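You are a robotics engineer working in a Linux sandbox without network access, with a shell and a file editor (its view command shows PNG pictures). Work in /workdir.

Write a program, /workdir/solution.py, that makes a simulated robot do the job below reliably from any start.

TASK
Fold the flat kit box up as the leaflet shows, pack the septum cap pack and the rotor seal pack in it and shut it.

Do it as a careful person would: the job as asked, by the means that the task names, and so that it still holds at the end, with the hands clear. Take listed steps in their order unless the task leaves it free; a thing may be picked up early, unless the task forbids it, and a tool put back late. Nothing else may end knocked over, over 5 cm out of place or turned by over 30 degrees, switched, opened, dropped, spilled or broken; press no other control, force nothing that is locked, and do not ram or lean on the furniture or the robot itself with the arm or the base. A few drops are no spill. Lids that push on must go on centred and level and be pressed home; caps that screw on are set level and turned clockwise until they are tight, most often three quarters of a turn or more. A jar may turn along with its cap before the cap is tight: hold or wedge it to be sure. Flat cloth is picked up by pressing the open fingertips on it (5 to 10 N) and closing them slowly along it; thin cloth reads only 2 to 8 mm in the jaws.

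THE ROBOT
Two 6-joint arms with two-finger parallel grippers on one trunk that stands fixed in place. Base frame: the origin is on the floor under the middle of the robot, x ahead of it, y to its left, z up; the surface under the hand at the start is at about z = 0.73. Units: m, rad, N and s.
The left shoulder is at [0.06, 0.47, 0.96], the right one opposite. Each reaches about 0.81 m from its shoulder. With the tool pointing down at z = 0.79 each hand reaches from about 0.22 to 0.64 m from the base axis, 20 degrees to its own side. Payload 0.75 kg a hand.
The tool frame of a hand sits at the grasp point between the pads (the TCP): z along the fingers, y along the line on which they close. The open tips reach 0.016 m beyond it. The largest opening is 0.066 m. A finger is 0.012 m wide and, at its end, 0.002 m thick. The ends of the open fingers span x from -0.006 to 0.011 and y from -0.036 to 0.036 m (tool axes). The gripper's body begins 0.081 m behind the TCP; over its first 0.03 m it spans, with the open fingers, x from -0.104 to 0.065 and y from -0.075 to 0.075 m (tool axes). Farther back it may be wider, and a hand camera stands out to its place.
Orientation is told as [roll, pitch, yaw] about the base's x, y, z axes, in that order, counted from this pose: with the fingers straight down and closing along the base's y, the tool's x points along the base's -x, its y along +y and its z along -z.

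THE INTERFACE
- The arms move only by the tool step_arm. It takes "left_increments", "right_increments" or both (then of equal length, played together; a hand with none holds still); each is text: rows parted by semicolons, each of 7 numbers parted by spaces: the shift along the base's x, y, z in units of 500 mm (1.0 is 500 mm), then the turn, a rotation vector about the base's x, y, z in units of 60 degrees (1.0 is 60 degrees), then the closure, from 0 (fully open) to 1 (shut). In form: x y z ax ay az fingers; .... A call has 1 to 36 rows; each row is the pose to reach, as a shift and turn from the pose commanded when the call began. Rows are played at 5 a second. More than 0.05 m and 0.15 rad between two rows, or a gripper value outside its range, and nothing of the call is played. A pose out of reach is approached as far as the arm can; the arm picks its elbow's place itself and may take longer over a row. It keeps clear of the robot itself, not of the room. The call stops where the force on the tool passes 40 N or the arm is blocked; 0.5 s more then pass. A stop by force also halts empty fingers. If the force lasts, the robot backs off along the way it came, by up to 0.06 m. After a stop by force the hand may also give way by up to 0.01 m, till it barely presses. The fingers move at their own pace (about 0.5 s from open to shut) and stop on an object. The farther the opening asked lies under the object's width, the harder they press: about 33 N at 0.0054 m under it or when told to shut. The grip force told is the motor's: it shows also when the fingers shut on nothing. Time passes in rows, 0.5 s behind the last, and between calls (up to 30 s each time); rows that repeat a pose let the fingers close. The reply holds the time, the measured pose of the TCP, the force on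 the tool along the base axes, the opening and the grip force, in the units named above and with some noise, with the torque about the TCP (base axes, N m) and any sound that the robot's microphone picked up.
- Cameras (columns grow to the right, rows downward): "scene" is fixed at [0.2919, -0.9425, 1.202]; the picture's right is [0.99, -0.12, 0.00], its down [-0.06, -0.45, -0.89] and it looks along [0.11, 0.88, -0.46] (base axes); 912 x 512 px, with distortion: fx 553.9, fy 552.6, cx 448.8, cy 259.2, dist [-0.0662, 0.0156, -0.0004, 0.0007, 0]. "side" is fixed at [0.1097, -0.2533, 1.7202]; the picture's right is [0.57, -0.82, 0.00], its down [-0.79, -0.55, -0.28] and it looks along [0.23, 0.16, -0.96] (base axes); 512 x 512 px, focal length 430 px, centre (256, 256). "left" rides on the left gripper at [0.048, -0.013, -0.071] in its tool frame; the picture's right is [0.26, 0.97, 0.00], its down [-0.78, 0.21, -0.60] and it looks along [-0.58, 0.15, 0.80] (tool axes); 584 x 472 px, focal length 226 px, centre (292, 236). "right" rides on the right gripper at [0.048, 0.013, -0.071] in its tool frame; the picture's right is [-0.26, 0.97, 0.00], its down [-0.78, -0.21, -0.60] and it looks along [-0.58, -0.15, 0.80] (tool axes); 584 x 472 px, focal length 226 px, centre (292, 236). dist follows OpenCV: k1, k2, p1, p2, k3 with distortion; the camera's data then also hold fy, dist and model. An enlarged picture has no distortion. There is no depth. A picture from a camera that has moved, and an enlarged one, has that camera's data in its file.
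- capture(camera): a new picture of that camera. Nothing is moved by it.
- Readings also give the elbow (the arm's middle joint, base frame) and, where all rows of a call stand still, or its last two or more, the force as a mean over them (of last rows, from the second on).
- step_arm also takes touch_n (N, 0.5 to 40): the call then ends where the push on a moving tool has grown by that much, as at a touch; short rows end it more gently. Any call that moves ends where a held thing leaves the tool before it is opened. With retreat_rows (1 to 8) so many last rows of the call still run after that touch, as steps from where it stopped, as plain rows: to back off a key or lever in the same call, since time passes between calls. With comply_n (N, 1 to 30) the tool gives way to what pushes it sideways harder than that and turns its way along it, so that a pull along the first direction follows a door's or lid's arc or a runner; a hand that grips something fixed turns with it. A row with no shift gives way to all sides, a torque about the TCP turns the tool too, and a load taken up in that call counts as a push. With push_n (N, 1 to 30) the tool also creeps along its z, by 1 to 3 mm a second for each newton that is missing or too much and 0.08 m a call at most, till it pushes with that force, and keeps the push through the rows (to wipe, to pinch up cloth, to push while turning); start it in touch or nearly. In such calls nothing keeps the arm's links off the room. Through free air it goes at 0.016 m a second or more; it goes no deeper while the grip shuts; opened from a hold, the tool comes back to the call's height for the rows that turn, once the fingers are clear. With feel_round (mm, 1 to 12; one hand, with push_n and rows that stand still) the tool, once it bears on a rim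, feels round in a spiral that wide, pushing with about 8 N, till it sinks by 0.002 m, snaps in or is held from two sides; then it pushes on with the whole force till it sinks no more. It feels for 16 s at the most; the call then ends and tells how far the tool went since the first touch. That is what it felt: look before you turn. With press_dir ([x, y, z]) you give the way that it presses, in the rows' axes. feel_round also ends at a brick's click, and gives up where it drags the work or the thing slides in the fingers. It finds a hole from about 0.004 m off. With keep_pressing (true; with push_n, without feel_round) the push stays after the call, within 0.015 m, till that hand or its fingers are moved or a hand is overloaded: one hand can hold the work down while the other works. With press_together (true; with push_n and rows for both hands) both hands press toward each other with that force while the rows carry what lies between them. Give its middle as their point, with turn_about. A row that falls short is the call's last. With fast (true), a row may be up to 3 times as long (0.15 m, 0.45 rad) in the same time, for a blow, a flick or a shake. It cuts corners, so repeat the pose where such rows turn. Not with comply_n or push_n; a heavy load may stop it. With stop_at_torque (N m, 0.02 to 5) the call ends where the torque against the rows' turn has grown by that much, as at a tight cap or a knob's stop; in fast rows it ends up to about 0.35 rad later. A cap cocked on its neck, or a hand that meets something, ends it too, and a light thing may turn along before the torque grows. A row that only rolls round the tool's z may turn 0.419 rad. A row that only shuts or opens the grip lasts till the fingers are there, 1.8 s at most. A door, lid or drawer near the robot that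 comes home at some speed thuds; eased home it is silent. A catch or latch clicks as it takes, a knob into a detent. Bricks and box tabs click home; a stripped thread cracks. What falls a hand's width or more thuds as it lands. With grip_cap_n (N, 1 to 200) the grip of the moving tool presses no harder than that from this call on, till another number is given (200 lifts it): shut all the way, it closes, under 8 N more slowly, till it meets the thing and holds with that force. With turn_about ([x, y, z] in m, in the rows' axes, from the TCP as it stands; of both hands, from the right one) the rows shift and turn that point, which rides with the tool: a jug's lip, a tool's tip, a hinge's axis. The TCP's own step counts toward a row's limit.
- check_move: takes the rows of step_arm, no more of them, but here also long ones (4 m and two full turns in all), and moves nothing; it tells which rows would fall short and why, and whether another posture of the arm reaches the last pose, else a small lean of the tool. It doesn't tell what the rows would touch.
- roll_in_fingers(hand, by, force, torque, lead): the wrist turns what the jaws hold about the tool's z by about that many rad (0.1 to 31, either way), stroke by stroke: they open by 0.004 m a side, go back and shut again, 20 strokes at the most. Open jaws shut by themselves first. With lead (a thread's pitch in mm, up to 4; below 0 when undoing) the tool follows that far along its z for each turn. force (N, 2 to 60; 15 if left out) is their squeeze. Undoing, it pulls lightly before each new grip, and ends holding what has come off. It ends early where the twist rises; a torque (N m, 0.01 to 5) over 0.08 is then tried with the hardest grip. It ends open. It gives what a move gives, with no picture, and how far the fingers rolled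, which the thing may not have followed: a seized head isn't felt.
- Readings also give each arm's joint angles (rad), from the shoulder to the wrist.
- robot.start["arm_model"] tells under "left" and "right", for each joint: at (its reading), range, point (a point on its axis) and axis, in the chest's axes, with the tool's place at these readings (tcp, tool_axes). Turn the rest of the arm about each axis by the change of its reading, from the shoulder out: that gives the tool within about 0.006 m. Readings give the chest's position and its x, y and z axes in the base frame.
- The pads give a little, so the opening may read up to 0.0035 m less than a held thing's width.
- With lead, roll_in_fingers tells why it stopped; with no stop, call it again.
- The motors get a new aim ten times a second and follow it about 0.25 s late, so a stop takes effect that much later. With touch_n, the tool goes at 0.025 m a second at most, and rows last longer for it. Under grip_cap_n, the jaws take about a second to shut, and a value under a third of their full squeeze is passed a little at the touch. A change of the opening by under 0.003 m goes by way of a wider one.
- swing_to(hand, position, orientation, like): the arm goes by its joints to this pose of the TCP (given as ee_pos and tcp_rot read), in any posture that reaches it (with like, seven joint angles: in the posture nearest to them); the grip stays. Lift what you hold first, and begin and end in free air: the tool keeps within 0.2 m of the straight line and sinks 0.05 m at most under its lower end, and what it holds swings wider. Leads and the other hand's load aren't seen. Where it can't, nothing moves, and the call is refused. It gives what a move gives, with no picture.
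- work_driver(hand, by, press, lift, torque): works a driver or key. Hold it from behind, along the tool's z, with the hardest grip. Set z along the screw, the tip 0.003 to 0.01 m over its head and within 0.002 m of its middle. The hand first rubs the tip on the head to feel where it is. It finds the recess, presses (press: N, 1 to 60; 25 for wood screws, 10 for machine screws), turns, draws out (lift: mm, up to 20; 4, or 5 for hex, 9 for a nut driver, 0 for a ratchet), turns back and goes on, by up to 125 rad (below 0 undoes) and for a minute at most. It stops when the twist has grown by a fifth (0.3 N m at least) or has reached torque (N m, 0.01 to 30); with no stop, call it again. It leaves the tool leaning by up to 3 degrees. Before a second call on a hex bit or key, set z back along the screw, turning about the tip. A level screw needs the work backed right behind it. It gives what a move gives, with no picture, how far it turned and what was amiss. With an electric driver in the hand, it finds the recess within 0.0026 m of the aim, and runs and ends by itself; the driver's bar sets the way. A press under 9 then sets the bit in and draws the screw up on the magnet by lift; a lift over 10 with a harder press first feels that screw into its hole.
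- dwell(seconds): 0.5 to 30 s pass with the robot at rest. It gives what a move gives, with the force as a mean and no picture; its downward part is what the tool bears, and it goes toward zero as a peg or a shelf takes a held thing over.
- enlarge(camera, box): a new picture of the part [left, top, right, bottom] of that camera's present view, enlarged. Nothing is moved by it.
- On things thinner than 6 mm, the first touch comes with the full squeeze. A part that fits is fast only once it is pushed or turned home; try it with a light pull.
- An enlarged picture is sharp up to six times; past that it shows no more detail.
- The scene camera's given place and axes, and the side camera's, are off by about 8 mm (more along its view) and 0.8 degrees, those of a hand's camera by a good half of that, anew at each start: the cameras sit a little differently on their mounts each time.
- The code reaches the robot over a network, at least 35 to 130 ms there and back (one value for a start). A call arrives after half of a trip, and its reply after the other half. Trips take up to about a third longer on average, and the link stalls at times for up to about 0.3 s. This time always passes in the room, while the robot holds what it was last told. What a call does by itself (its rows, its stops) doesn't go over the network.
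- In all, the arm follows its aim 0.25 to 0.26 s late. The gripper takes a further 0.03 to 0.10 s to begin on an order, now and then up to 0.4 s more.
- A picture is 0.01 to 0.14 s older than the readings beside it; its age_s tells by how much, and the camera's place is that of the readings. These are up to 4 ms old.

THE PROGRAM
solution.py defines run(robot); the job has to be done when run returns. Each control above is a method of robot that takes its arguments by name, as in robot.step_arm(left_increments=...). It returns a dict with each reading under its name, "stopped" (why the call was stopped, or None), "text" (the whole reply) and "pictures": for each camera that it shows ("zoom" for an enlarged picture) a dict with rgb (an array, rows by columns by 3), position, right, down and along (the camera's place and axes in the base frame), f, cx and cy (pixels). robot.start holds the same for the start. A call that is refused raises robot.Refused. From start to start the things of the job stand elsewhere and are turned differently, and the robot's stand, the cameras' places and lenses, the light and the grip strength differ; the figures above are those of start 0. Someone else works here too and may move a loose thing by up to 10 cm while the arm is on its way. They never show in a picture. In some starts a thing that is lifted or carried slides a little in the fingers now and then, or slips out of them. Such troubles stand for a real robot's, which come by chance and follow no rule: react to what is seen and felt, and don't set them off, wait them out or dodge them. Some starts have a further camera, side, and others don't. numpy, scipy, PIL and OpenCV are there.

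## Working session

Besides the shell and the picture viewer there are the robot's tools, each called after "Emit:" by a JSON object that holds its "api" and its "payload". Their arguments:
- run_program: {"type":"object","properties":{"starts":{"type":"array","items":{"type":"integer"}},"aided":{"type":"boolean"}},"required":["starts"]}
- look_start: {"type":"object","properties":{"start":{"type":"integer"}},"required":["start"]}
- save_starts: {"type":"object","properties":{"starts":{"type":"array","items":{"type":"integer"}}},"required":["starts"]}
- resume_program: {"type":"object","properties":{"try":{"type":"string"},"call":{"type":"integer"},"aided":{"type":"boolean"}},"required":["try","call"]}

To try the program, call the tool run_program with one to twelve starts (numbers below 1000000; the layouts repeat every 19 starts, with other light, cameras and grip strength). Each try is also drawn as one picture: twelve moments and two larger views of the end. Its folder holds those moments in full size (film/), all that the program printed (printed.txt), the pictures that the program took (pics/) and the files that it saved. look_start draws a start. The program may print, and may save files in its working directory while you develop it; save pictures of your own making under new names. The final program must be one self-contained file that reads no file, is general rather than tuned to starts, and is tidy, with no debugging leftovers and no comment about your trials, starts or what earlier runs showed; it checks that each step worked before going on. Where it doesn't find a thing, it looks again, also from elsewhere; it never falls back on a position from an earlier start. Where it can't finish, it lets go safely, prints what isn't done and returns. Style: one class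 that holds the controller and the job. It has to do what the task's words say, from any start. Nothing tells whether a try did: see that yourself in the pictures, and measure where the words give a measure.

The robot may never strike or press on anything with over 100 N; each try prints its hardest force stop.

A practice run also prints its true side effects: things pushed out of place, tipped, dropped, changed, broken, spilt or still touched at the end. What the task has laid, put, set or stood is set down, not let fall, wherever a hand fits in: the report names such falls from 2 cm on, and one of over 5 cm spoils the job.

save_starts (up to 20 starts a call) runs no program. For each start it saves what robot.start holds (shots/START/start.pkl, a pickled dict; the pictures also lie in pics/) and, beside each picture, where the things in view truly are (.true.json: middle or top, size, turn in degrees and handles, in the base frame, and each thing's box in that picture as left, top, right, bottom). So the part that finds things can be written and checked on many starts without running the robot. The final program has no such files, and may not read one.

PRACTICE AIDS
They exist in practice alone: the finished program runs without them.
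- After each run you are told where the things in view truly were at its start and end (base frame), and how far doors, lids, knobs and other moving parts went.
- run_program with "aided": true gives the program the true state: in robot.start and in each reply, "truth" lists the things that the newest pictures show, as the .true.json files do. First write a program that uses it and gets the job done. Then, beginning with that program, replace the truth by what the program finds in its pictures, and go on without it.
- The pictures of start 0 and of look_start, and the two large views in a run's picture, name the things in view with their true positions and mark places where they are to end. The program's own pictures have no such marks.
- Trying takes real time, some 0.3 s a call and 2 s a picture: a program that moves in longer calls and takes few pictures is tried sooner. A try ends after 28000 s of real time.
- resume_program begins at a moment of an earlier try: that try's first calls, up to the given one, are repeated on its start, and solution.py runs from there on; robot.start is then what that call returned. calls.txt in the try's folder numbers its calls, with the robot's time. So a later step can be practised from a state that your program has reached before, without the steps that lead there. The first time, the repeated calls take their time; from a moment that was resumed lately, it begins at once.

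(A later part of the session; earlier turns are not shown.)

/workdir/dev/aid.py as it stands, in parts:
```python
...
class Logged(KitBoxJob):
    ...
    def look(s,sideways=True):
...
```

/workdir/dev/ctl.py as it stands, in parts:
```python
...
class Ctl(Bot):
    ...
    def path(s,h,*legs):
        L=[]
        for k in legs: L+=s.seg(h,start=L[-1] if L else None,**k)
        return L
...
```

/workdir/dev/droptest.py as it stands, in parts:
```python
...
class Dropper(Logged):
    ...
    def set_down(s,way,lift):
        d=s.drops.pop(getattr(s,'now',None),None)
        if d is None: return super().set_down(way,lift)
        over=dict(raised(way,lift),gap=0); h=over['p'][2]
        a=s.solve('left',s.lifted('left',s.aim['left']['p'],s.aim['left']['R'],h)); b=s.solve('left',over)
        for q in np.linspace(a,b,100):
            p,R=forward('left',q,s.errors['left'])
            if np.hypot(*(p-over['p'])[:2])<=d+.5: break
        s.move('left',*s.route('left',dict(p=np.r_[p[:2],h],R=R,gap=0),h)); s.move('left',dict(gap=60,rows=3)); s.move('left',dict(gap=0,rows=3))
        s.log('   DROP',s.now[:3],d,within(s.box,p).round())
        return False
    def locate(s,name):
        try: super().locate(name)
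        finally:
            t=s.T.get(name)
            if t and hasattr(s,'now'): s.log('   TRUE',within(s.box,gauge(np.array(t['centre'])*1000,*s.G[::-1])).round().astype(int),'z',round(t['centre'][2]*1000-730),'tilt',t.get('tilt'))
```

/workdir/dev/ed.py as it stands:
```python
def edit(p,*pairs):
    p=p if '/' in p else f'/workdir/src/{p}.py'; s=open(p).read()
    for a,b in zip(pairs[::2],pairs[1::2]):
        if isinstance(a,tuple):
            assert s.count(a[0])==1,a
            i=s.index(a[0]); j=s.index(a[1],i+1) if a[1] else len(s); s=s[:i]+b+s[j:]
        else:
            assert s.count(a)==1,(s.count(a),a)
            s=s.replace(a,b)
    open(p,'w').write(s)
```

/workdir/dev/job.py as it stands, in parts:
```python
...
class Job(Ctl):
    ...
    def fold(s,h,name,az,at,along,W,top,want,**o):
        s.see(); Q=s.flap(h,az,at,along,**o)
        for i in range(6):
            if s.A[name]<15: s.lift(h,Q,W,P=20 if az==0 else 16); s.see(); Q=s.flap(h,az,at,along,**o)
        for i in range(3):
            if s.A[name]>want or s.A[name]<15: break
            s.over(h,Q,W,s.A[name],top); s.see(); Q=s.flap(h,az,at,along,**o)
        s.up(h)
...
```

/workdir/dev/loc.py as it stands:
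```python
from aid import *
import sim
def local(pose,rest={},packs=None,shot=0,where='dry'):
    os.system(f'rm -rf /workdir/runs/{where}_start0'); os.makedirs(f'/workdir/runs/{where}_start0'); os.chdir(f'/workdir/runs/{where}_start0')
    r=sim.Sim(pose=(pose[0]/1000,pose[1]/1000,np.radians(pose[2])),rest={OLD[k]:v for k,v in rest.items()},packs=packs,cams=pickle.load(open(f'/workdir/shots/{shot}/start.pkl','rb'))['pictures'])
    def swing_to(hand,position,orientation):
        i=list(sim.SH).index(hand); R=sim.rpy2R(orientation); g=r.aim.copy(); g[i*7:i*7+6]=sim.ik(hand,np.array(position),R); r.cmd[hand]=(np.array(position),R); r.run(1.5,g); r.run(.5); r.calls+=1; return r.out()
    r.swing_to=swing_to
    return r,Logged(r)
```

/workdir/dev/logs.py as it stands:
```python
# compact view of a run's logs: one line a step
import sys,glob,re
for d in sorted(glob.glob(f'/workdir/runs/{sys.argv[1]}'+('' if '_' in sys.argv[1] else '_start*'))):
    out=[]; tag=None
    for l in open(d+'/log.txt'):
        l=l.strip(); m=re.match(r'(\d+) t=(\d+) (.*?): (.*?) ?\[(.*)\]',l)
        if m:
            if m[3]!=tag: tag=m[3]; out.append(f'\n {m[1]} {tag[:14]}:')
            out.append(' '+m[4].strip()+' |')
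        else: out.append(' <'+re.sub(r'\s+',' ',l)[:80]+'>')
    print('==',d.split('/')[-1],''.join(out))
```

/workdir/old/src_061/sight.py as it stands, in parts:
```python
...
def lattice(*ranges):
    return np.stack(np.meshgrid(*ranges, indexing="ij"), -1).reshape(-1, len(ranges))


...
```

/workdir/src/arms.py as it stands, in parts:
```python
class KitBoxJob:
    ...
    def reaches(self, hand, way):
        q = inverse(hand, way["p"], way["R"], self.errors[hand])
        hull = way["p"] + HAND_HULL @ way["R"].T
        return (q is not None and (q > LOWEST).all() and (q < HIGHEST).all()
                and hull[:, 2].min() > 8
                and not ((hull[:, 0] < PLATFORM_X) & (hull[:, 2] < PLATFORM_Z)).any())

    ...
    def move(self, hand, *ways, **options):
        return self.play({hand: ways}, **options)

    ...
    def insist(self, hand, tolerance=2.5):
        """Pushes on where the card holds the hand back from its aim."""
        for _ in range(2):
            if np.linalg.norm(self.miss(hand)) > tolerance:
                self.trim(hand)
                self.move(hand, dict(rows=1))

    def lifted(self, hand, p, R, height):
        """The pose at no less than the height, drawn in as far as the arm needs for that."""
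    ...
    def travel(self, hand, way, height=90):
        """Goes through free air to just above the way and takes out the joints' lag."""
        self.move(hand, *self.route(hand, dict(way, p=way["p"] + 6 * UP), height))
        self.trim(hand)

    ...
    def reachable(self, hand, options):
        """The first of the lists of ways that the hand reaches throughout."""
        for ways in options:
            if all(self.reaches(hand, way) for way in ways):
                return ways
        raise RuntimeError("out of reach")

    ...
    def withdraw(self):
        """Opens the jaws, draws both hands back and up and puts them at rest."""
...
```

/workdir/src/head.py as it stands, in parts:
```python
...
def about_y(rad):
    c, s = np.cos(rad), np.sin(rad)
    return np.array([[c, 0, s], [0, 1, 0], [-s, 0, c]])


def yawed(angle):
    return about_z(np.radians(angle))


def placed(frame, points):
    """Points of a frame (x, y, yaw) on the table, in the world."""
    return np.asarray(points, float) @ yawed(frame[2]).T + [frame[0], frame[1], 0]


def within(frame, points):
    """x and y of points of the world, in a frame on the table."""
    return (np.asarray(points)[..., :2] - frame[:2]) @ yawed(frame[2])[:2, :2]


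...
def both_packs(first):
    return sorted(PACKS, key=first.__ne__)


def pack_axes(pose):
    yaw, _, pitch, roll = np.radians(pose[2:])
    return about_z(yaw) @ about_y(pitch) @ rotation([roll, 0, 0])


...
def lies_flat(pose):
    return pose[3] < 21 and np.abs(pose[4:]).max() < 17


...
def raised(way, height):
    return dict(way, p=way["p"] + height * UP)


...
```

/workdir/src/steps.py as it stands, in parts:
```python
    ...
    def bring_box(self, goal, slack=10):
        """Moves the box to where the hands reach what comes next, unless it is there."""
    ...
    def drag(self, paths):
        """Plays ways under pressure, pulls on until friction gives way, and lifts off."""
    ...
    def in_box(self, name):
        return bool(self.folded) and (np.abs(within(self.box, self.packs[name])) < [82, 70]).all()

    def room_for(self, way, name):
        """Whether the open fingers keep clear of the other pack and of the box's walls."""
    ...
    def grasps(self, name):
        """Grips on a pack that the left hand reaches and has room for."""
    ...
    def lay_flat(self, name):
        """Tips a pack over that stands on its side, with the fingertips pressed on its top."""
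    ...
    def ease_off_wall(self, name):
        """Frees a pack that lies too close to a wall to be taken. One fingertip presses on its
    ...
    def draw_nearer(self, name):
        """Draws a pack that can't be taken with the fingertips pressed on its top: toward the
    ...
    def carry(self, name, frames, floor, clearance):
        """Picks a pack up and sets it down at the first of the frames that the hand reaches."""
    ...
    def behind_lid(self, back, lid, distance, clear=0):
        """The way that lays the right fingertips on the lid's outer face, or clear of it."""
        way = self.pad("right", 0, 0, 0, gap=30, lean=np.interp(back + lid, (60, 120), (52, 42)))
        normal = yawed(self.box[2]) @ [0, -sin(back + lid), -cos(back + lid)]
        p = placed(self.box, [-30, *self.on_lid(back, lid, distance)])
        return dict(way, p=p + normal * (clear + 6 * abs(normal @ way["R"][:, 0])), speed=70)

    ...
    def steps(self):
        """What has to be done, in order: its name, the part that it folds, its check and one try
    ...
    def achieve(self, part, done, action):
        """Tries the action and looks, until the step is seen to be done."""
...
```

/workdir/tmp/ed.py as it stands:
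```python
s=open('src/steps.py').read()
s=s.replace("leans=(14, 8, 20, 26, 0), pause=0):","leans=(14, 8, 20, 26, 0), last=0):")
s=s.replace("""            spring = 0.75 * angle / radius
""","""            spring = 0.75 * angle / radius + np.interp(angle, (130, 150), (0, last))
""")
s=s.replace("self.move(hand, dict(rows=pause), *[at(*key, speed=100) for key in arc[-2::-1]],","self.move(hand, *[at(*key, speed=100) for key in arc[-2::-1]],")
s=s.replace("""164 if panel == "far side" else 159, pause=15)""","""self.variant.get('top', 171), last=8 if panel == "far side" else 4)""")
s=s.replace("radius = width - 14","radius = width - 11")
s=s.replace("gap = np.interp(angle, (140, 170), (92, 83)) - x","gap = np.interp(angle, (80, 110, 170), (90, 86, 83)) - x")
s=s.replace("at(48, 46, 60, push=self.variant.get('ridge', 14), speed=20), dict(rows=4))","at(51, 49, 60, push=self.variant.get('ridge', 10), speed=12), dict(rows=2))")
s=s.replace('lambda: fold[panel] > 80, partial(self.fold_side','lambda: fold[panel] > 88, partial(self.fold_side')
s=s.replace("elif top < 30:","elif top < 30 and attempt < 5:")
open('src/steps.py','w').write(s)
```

```bash
cd /workdir; cat > dev/tuckstat.py <<'E'
import re,glob,sys
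for f in sorted(glob.glob('runs/0[6-9]*_start*/trace.txt')):
    if f[5:8]<sys.argv[1]: continue
    st={}; out=[]; k=0
    for l in open(f):
        if l[0]=='#': continue
        prev=dict(st)
        st.update({a:int(b) for a,b in re.findall(r' (flap|lid|back)=(-?\d+)',l)})
        if 'tuck_flap/sweep_lid' in l: k=1; out.append('|')
        elif k and 'shut/tuck_flap' in l:
            k+=1
            es=re.findall(r' e\[([^\]]*)\]',l); box=re.findall(r'box\[([^\]]*)\]',l)
            S=f"{st.get('back')},{st.get('lid')},{st.get('flap')}"
            if k==3: out.append(f"pre {S} ez{es[0].split()[2]}")
            if k==4: out.append(f"push {S} e({','.join(es[0].split())}) by{box[0].split()[1] if box else ''}")
            if k==5: out.append(f"down {S} ez{es[-1].split()[2]}")
    if len(out): print(f[5:-10].replace('_start',':'),' '.join(out))
E
python dev/tuckstat.py 061
```

```text
064:57 | pre 90,63,67 ez1 push 90,63,113 e(1,1,-1) by1 down 90,77,97 ez5
064:59 | pre 90,61,68 ez3 push 90,61,114 e(1,1,1) by1 down 90,77,98 ez4
064:61 | pre 90,62,66 ez0 push 90,62,116 e(0,1,-2) by0 down 88,81,94 ez1
064:62 | pre 90,63,66 ez2 push 90,63,114 e(-2,2,-2) by0 down 88,81,94 ez2
064:63 | pre 90,64,65 ez1 push 90,64,115 e(1,3,-1) by2 down 86,83,92 ez4
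064:64 | pre 90,63,65 ez-2 push 90,63,114 e(3,2,0) by2 down 87,82,92 ez2
064:65 | pre 90,62,64 ez0 push 90,62,113 e(2,0,0) by0 down 90,77,98 ez3
064:66 | pre 90,64,66 ez1 push 90,64,118 e(0,2,1) by2 down 89,80,96 ez4
065:69 | pre 90,62,64 ez0 push 90,62,115 e(2,2,-1) by2 down 86,82,93 ez2
065:70 | pre 90,63,64 ez1 push 90,63,113 e(0,2,-3) by0 down 90,78,96 ez3
065:72 | pre 90,62,67 ez3 push 90,62,115 e(-2,1,-2) by0 down 90,78,96 ez5
065:73 | pre 90,63,68 ez2 push 90,63,111 e(1,3,-1) by0 down 88,80,95 ez3
065:74 | pre 90,65,68 ez-1 push 90,65,116 e(2,1,-1) by0 down 90,81,95 ez2
065:77 | pre 90,63,66 ez0 push 90,63,114 e(0,1,-1) by-1 down 87,80,94 ez2
065:79 | pre 90,62,66 ez4 push 90,62,113 e(0,2,-4) by0 down 88,79,94 ez5
065:86 | pre 90,64,67 ez1 push 90,64,118 e(3,0,1) by1 down 88,82,94 ez1
065:94 | pre 90,65,67 ez-1 push 90,68,111 e(-1,3,-3) by-1 down 86,83,92 ez2
067:122 | pre 90,63,66 ez-1 push 90,63,118 e(3,-1,-1) by2 down 88,81,94 ez2
067:123 | pre 90,66,67 ez-3 push 87,71,111 e(6,1,-2) by1 down 88,74,113 ez11 | pre 88,69,68 ez0 push 85,73,96 e(0,2,-2) by-4 down 87,76,101 ez14 | pre 78,51,65 ez7 push 78,51,134 e(2,1,0) by48 down 78,51,136 ez25 | pre 79,50,78 ez9 push 79,50,141 e(-1,0,-2) by45 down 82,50,135 ez28 | pre 82,48,82 ez8 push 82,48,144 e(-3,-1,-3) by43 down 84,48,135 ez26 | pre 82,48,85 ez9 push 82,48,144 e(-3,-2,-1) by42 down 85,48,131 ez28 | pre 84,47,86 ez11 push 84,47,144 e(-4,-2,-2) by41 down 85,47,131 ez29 | pre 83,48,86 ez8 push 83,48,143 e(-3,0,-4) by44 down 85,48,136 ez27 | pre 82,48,87 ez10 push 82,48,142 e(-1,-1,-1) by42 down 84,48,136 ez28 | pre 84,47,87 ez9 push 84,47,135 e(-3,0,-4) by38 down 86,47,130 ez29
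067:125 | pre 90,63,67 ez1 push 90,63,118 e(0,1,-1) by1 down 89,79,95 ez5
067:126 | pre 90,64,70 ez0 push 90,64,121 e(-1,1,-2) by2 down 90,80,97 ez0
067:127 | pre 90,64,67 ez1 push 90,66,119 e(1,1,-2) by2 down 86,84,92 ez1
067:129 | pre 90,66,68 ez0 push 90,66,114 e(1,1,-3) by-1 down 88,74,104 ez11 | pre 87,69,66 ez-2 push 85,73,103 e(0,1,-3) by-2 down 88,75,107 ez12 | pre 85,69,66 ez3 push 85,72,106 e(3,1,-1) by-2 down 87,76,103 ez13 | pre 88,68,68 ez1 push 85,72,107 e(1,2,-1) by-1 down 87,85,92 ez1
067:130 | pre 90,63,66 ez0 push 90,65,113 e(-1,2,-4) by0 down 89,79,96 ez4
067:131 | pre 90,63,65 ez1 push 90,63,112 e(2,2,0) by0 down 90,72,110 ez9 | pre 86,69,64 ez2 push 86,71,102 e(1,2,-2) by-2 down 90,72,102 ez11 | pre 87,68,64 ez3 push 87,70,108 e(1,0,-4) by-3 down 90,72,108 ez11 | pre 87,67,65 ez2 push 87,71,105 e(0,2,-3) by-3 down 90,72,113 ez11 | pre 84,70,65 ez-1 push 84,72,98 e(2,4,0) by-4 down 91,72,112 ez10 | pre 86,68,65 ez3 push 86,70,106 e(1,1,-2) by-4 down 90,72,109 ez11 | pre 86,70,65 ez-1 push 86,72,108 e(1,3,-5) by-2 down 91,72,109 ez11 | pre 83,70,64 ez1 push 83,70,102 e(0,3,-1) by-4 down 91,72,106 ez10 | pre 84,71,64 ez0 push 84,71,99 e(1,2,-3) by-6 down 91,71,104 ez12 | pre 84,71,64 ez-1 push 84,71,105 e(1,2,-3) by-4 down 91,71,110 ez11
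068:132 | pre 90,64,66 ez-1 push 90,64,114 e(0,1,0) by-1 down 87,84,92 ez1
068:133 | pre 90,65,66 ez-2 push 90,65,109 e(1,2,-3) by-2 down 87,83,93 ez-1
068:135 | pre 90,65,68 ez-1 push 90,68,114 e(3,2,1) by0 down 88,84,93 ez-1
068:137 | pre 90,63,65 ez1 push 90,65,116 e(-2,2,-3) by0 down 87,82,93 ez2
068:138 | pre 90,64,66 ez1 push 90,64,110 e(2,0,-2) by-1 down 90,78,98 ez4
068:140 | pre 90,66,69 ez-3 push 89,68,112 e(1,3,-1) by0 down 88,85,92 ez-2
068:141 | pre 90,68,67 ez-5 push 85,76,73 e(2,-1,3) by-6 down 90,83,54 ez-2 | pre 85,71,26 ez3 push 85,74,60 e(-2,-5,3) by-19 down 88,83,41 ez5 | pre 84,71,25 ez4 push 84,71,59 e(16,20,-8) by-9 | pre 85,72,80 ez2 push 85,72,117 e(1,-2,-1) by-3 down 87,83,92 ez2
```

```bash
cd /workdir; cp -r src old/src_068; python - <<'E'
import sys; sys.path.insert(0,'dev')
from ed import edit
edit('head','''def lying(name, frame, floor=0):''','''def pack_corners(sizes, pose):
    return (BLOCK * sizes) @ pack_axes(pose).T + pose[[0, 1, 3]]


def lying(name, frame, floor=0):''')
edit('packs','''        corners = (BLOCK * (sizes + margin)) @ pack_axes(pose).T + pose[[0, 1, 3]]
''','''        corners = pack_corners(sizes + margin, pose)
''')
edit('steps',('    def room_for(','    def grasps('),'''    def room_for(self, way, name):
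        """Whether the open fingers keep clear of the other pack, and both on one side of the
        box's walls."""
        x, sign, side, z = lattice((-7, 7), (-1, 1), (0, 1), range(0, 48, 6)).T
        y = sign * (way["gap"] / 2 + side * (4 + 0.38 * z))
        fingers, other = way["p"] + np.c_[x, y, -z] @ way["R"].T, both_packs(name)[1]
        on_other = (np.abs(within(self.packs[other], fingers)) < PACKS[other][:2] / 2).all(1)
        beyond = (np.abs(within(self.box, fingers)) - [81.5, 68.5]).max(1)[fingers[:, 2] < 49]
        on_wall = self.folded and (beyond < 3).any() and (beyond > -3).any()
        return not (on_wall or (on_other & (fingers[:, 2] < 27)).any())

''',
('    def grasps(','    def ease_off_wall('),'''    def grasps(self, name):
        """Grips on a pack that the left hand reaches and has room for."""
        for options in product((-6, 4), (OPEN, PACKS[name][1] + 10), (0, 20, -20), (15, 22, 5),
                               (0, 180)):
            way = grip(self.packs[name], *options)
            if (not on_edge(self.packs[name]) and self.room_for(way, name)
                    and all(self.reaches("left", raised(way, z)) for z in (0, 70))):
                yield options

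''',
'        if lack > 4 and lies_flat(pose):','        if lack > 4:',
('    def draw_nearer(','    def carry('),'''    def nudge(self, name):
        """Draws a pack that can't be taken to where it can, or tips it over, with the fingertips
        pressed on its top."""
        pose = self.packs[name]
        corners = pack_corners(PACKS[name], pose)
        top = corners[corners[:, 2] > corners[:, 2].max() - 8].mean(0)
        (x, y), away = within(self.box, pose), (top - SHOULDER["left"])[:2]
        distance, radial = np.linalg.norm(away), np.degrees(np.arctan2(away[1], away[0]))
        if self.in_box(name):
            goal = placed(self.box, [min(PACK_PLACE[name], 0), 0, 0])
        elif self.folded and max(abs(x), abs(y)) < 135:
            goal = placed(self.box, [2 * x, 300, 0])
        else:
            goal = SHOULDER["left"] if distance > 500 else np.array([440, 170, 0])
        toward, across = (goal - top) * [1, 1, 0], yawed(pose[2])[:, 1]
        if on_edge(pose):
            toward = across * (across @ toward)
        shift = toward / np.linalg.norm(toward) * max(distance - 545, 35)
        start, *_, end = self.reachable("left", (
            [dict(p=top + (6 * abs(sin(lean)) + z) * UP + part * shift, gap=10,
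                  R=yawed(radial + turn) @ about_y(-np.radians(lean)) @ TOOL_DOWN)
             for part, z in ((0, 0), (0, 50), (1, 0))]
            for turn in (0, 45, -45, 90, -90) for lean in (15, 25, 33, 40, 47, 0, -12)))
        self.travel("left", raised(start, 3), top[2] + 45)
        self.move("left", dict(start, speed=30), dict(force=-7 * UP))
        self.drag({"left": [dict(end, speed=60)]})

''',
'''        if abs(pose[5]) > 50:
            return self.lay_flat(name)
''','',
'''            return self.ease_off_wall(name) if self.in_box(name) else self.draw_nearer(name)
''','''            wedged = self.in_box(name) and lies_flat(pose)
            return self.ease_off_wall(name) if wedged else self.nudge(name)
''',
'''        self.loose = [other for other in self.loose if other != name]
''','''        self.loose = [other for other in self.loose if other != name]
        self.bring_box((384, 42, 0), 40)
''',
'''        self.move("right", dict(self.behind_lid(89, 66, 90), speed=30))
''','''        self.move("right", dict(self.behind_lid(89, 65, 90), speed=30))
        self.insist("right")
''')
edit('head','''def grip(pose,''','''def on_edge(pose):
    return abs(pose[5]) > 50


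def grip(pose,''')
E
cat src/{head,sight,packs,arms,looks,steps}.py > tmp/cand.py; python dev/lint.py tmp/cand.py | grep -v "unused local"; wc -l tmp/cand.py; sed -n 1,60p src/sight.py | head -80
```

```text
unused set()
missing attrs set() unused {'do', '__init__'} clash set()
long lines [] 1850
1849 tmp/cand.py


# ---------------------------------------------------------------------- the blank in pictures
# A "state" holds the box's x, y and yaw and then the hinge angle of every panel. A "view" is a
# picture with its camera (place, axes, f, centre) and the maps that are worked out from it.

NAMES = list(PANELS)
HINGE = {name: 3 + i for i, name in enumerate(NAMES)}      # a hinge angle's place in a state
ROUGH = np.r_[[15.0] * 3, [0.06] * 3]                      # a camera's slack before calibration
ERRORS = {"left": ARM_ERRORS, "right": ARM_ERRORS, "scene": np.r_[[9.0] * 3, [0.014] * 3]}
PLAY = {"left": np.repeat([1, 0.004], 3), "right": np.repeat([1, 0.004], 3),
        "scene": np.repeat([0.7, 0.0007], 3)}              # a camera's slack after calibration
DIRECTIONS = 8                                             # bins for the direction of edges
CARD_NOT_TABLE = np.float32([-1, 1, 0])                    # weights of a view's "kinds"


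def rise(value, low, high):
    return np.clip((value - low) / (high - low), 0, 1)


def blurred(image, sigma):
    return cv2.GaussianBlur(image, (0, 0), sigma)


def pixel(image, uv):
    """Values of a map at picture coordinates, interpolated; 0 outside."""
    flat = (uv - 0.5).astype(np.float32).reshape(-1, uv.shape[-2], 2)
    return cv2.remap(image, flat, None, cv2.INTER_LINEAR).reshape(uv.shape[:-1] + image.shape[2:])


def panel_at(points):
    """Number of the panel that covers each point of the flat blank; -1 for none."""
    cells = np.clip(points + [140, 300], 0, [279, 489]).astype(np.int16)
    return PANEL_MAP[cells[..., 1], cells[..., 0]]


def draw_panel_map():
    image = np.full((490, 280), -1, np.int8)
    for i, (*_, outline) in enumerate(PANELS.values()):
        corners = np.round((np.array(outline) + [139.5, 299.5]) * 16).astype(np.int32)
        cv2.fillPoly(image, [corners], i, shift=4)
    return image


def sample_edges(step):
    """Points along all outlines: panel, place, outward way and the hinge there (0 for none)."""
    slots = [(0, [(x, 63), (x, 68), (x + 37, 68), (x + 37, 63)]) for x in (-63, 26)]
    rows = []
    for i, outline in list(enumerate(panel[3] for panel in PANELS.values())) + slots:
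        for a, b in zip(np.array(outline, float), np.roll(outline, -1, 0)):
            length = np.linalg.norm(b - a)
            out, count = np.array([b[1] - a[1], a[0] - b[0]]) / length, round(length / step)
            for part in (np.arange(count) + 0.5) / max(count, 1):
                point = a + (b - a) * part
                other = panel_at(point + 1.4 * out)
                joined = other >= 0 and PANELS[NAMES[max(i, other)]][0] == NAMES[min(i, other)]
                rows.append((i, *point, 0, *out, 0, max(i, other) if joined else 0))
    rows = np.array(rows, np.float32)
    return rows[:, 0].astype(int), rows[:, 1:4], rows[:, 4:7], rows[:, 7].astype(int)
```

```bash
cd /workdir; python - <<'E'
import sys; sys.path.insert(0,'dev')
from ed import edit
edit('dev/droptest.py',"s.move('left',dict(gap=60,rows=3)); s.move('left',dict(gap=0,rows=3))","s.move('left',dict(gap=62,rows=4),dict(s.lifted('left',p,R,h+45))); s.move('left',dict(gap=0,rows=3))")
E
cat > dev/t8.py <<'E'
from loc import *
F={'far side':89,'near side':89,'front wall':90,'wall top':90,'inner wall':90,'far front ear':90,'near front ear':90,'far back ear':90,'near back ear':90,'far wing':95,'near wing':90,'flap':68,'back wall':38,'lid':24}
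r,s=local((440,-10,0),F,packs=((.51,.085,1.3),(.70,.10,-1.57)),where='dry2')
s.box=np.array([440,-10,0.]); s.fold.update(F); s.loose=[]; s.folded=['far side','near side']
for n in PACKS: s.locate(n)
s.look(); on=False
for name,*st in s.steps():
    on=on or 'pack the' in name
    if on: s.achieve(*st)
s.withdraw()
E
cd dev; (OMP_NUM_THREADS=1 timeout 550 python t8.py 2>&1 | tail -20); cd ..; python dev/logs.py dry2; grep -E "nudge|ease|lead" runs/dry2_start0/trace.txt | sed -E 's/dR\[[^]]*\] //g; s/  +/ /g' | cut -c1-120
```

```text
Traceback (most recent call last):
  File "/workdir/dev/t8.py", line 6, in <module>
    s.look(); on=False
    ~~~~~~^^
  File "/workdir/dev/aid.py", line 75, in look
    try: super().look(sideways)
         ~~~~~~~~~~~~^^^^^^^^^^
  File "core", line 1209, in look
RuntimeError: the box is not seen
== dry2_start0  <TEXT 1 heard: click, click> <PACK sep [333 311 76] v6> <PACK rot [701 100 -90] v3>
 31 survey: front=90 top=90 in=90 back=38 lid=24 flap=68 fs=89 ffe=90 fbe=90 fw=95 ns=89 nfe=90 nbe=90 nw=90 (ERR top+8 in+6 back+13 fs+68) q0 v12 |
```

```bash
cd /workdir; sed -i 's/(.51,.085,1.3)/(.55,.02,1.57)/' dev/t8.py; cd dev; (OMP_NUM_THREADS=1 timeout 570 python t8.py 2>&1 | tail -20); cd ..; python dev/logs.py dry2; grep -E "nudge|ease|lead" runs/dry2_start0/trace.txt | sed -E 's/dR\[[^]]*\] //g; s/  +/ /g' | cut -c1-120
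```

```text
Traceback (most recent call last):
  File "/workdir/dev/t8.py", line 6, in <module>
    s.look(); on=False
    ~~~~~~^^
  File "/workdir/dev/aid.py", line 75, in look
    try: super().look(sideways)
         ~~~~~~~~~~~~^^^^^^^^^^
  File "core", line 1209, in look
RuntimeError: the box is not seen
== dry2_start0  <TEXT 1 heard: click, click> <PACK sep [551 20 -90] v5> <PACK rot [700 99 -90] v3>
 29 survey: front=90 top=90 in=90 back=38 lid=24 flap=68 fs=89 ffe=90 fbe=90 fw=95 ns=89 nfe=90 nbe=90 nw=90 (ERR back+13) q0 v12 |
```

```bash
cd /workdir; sed -i "s/^for n in PACKS: s.locate(n)/r.run(2); s.note(r.out()); s.fold.update(s.angles())\nfor n in PACKS: s.locate(n)/" dev/t8.py; cd dev; (OMP_NUM_THREADS=1 timeout 570 python t8.py 2>&1 | tail -20); cd ..; python dev/logs.py dry2; grep -E "nudge|ease|lead" runs/dry2_start0/trace.txt | sed -E 's/dR\[[^]]*\] //g; s/  +/ /g' | cut -c1-120
```

```text
Interrupted: out of reach
Interrupted: out of reach
Interrupted: out of reach
Interrupted: out of reach
Interrupted: out of reach
Interrupted: out of reach
Interrupted: out of reach
Interrupted: out of reach
Interrupted: out of reach
Interrupted: out of reach
== dry2_start0  <PACK sep [551 20 -90] v5> <PACK rot [700 99 -90] v3>
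 17 survey: front=90 top=90 in=90 back=25 lid=18 flap=67 fs=90 ffe=90 fbe=90 fw=95 ns=90 nfe=90 nbe=90 nw=90 q59 |
 29 pack the septu: q58 | <PACK sep [550 20 -90]> <PACK sep [478 86 -84] v6> q57 | q59 | <PACK sep [492 81 -89]> <PACK sep [506 113 -91] v2> q56 | <PACK sep [506 114 -90]> <THERE 0.98 [0 0]> <PACK sep [415 40 -89]> q57 | <PACK rot [700 101 -89]> <FAIL 96 out of reach carry/nudge/reachable>
 108 pack the rotor: q58 | <PACK rot [700 99 -89]> <FAIL 110 out of reach carry/nudge/reachable> q58 | <PACK rot [700 99 -89]> <FAIL 124 out of reach carry/nudge/reachable> q56 | <PACK rot [700 99 -89]> <FAIL 138 out of reach carry/nudge/reachable> q58 | <PACK rot [700 99 -89]> <FAIL 152 out of reach carry/nudge/reachable> q57 | <PACK rot [700 99 -89]> <FAIL 166 out of reach carry/nudge/reachable> q58 | <PACK rot [700 99 -89]> <FAIL 180 out of reach carry/nudge/reachable> q57 | <PACK rot [700 99 -89]> <FAIL 194 out of reach carry/nudge/reachable> q58 | <PACK rot [700 99 -89]> <FAIL 208 out of reach carry/nudge/reachable> q57 | <PACK rot [700 99 -89]> <FAIL 222 out of reach carry/nudge/reachable> q57 | <NOT DONE pack the rotor seal pack>
 254 shut the lid: back=90 lid=93 (ERR flap-20) q58 | <ALL DONE>
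18 lead_box/stand_aside r at[ 0 -295 116] e[0 0 0] F0 w66.0/66.0 g0 box[0 0] 
19 lead_box/travel l at[82 15 35] e[-1 0 -2] F0 w44.0/44.0 g0 box[0 0] 
20 bring_box/lead_box l at[81 15 29] e[0 0 1] F1 w2.6/0.0 g20 box[0 0] 
21 bring_box/lead_box l at[25 67 32] e[1 -1 3] F0 w2.5/0.0 g20 box[-55 52] tilt2 
22 lead_box/insist l at[25 67 32] e[1 -1 3] F0 w2.6/0.0 g20 box[-55 52] tilt2 
23 lead_box/insist l at[25 67 32] e[1 -1 3] F0 w2.6/0.0 g20 box[-55 51] tilt2 
24 bring_box/lead_box l at[25 67 29] e[1 1 1] F5 w2.6/0.0 g20 box[-56 52] 
25 bring_box/lead_box l at[25 67 89] e[0 2 -4] F0 w30.0/30.0 g0 box[-56 52] 
32 nudge/travel l at[166 -22 36] e[-3 3 -9] F0 w10.0/10.0 g0 box[0 0] 
33 carry/nudge l at[166 -22 27] e[-1 1 0] F9 w10.0/10.0 g0 box[0 0] 
34 nudge/drag l at[77 59 27] e[0 -1 0] F4 w10.0/10.0 g0 box[-29 16] 
35 nudge/drag l at[77 58 97] e[2 -1 3] F0 w10.0/10.0 g0 box[-29 16] 
50 lead_box/stand_aside r at[-23 -292 116] e[0 0 0] F0 w66.0/66.0 g0 box[0 0] 
51 lead_box/travel l at[82 15 34] e[1 -2 3] F0 w44.0/44.0 g0 box[0 0] 
52 bring_box/lead_box l at[82 15 28] e[0 -1 1] F1 w2.6/0.0 g20 box[0 0] 
53 bring_box/lead_box l at[107 -27 31] e[-2 1 -2] F0 w2.6/0.0 g20 box[22 -21] 
54 lead_box/insist l at[107 -27 31] e[0 0 -1] F0 w2.6/0.0 g20 box[23 -22] 
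55 lead_box/insist l at[107 -27 31] e[0 0 -1] F0 w2.6/0.0 g20 box[23 -22] 
56 bring_box/lead_box l at[107 -27 28] e[1 -1 2] F0 w2.6/0.0 g20 box[24 -23] 
57 bring_box/lead_box l at[107 -27 88] e[2 -1 5] F0 w30.0/30.0 g0 box[24 -23] 
64 nudge/travel l at[108 40 35] e[0 1 1] F0 w10.0/10.0 g0 box[0 0] 
65 carry/nudge l at[108 40 26] e[1 2 0] F8 w9.9/10.0 g0 box[0 0] 
66 nudge/drag l at[122 74 26] e[-8 -11 0] F4 w9.9/10.0 g0 box[0 1] 
67 nudge/drag l at[132 88 26] e[-7 -10 0] F3 w9.8/10.0 g1 box[0 1] 
68 nudge/drag l at[127 80 26] e[-2 -2 0] F6 w9.9/10.0 g0 box[0 1] 
69 nudge/drag l at[121 73 26] e[4 5 0] F7 w9.9/10.0 g0 box[0 1] 
70 nudge/drag l at[116 65 26] e[8 10 0] F4 w9.8/10.0 g1 box[0 1] 
71 nudge/drag l at[124 76 96] e[2 -2 4] F0 w10.0/10.0 g0 box[0 1] 
# FAIL 96 out of reach carry/nudge/reachable
# FAIL 110 out of reach carry/nudge/reachable
# FAIL 124 out of reach carry/nudge/reachable
# FAIL 138 out of reach carry/nudge/reachable
# FAIL 152 out of reach carry/nudge/reachable
# FAIL 166 out of reach carry/nudge/reachable
# FAIL 180 out of reach carry/nudge/reachable
# FAIL 194 out of reach carry/nudge/reachable
# FAIL 208 out of reach carry/nudge/reachable
# FAIL 222 out of reach carry/nudge/reachable
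```

```bash
cd /workdir; cat solution.py; cp -r src old/src_069
```

```text
import sys,os
sys.path.insert(0,'/workdir/dev')
from droptest import *
def run(robot):
    Dropper(robot,int(os.getcwd().split('start')[-1])).do()
```

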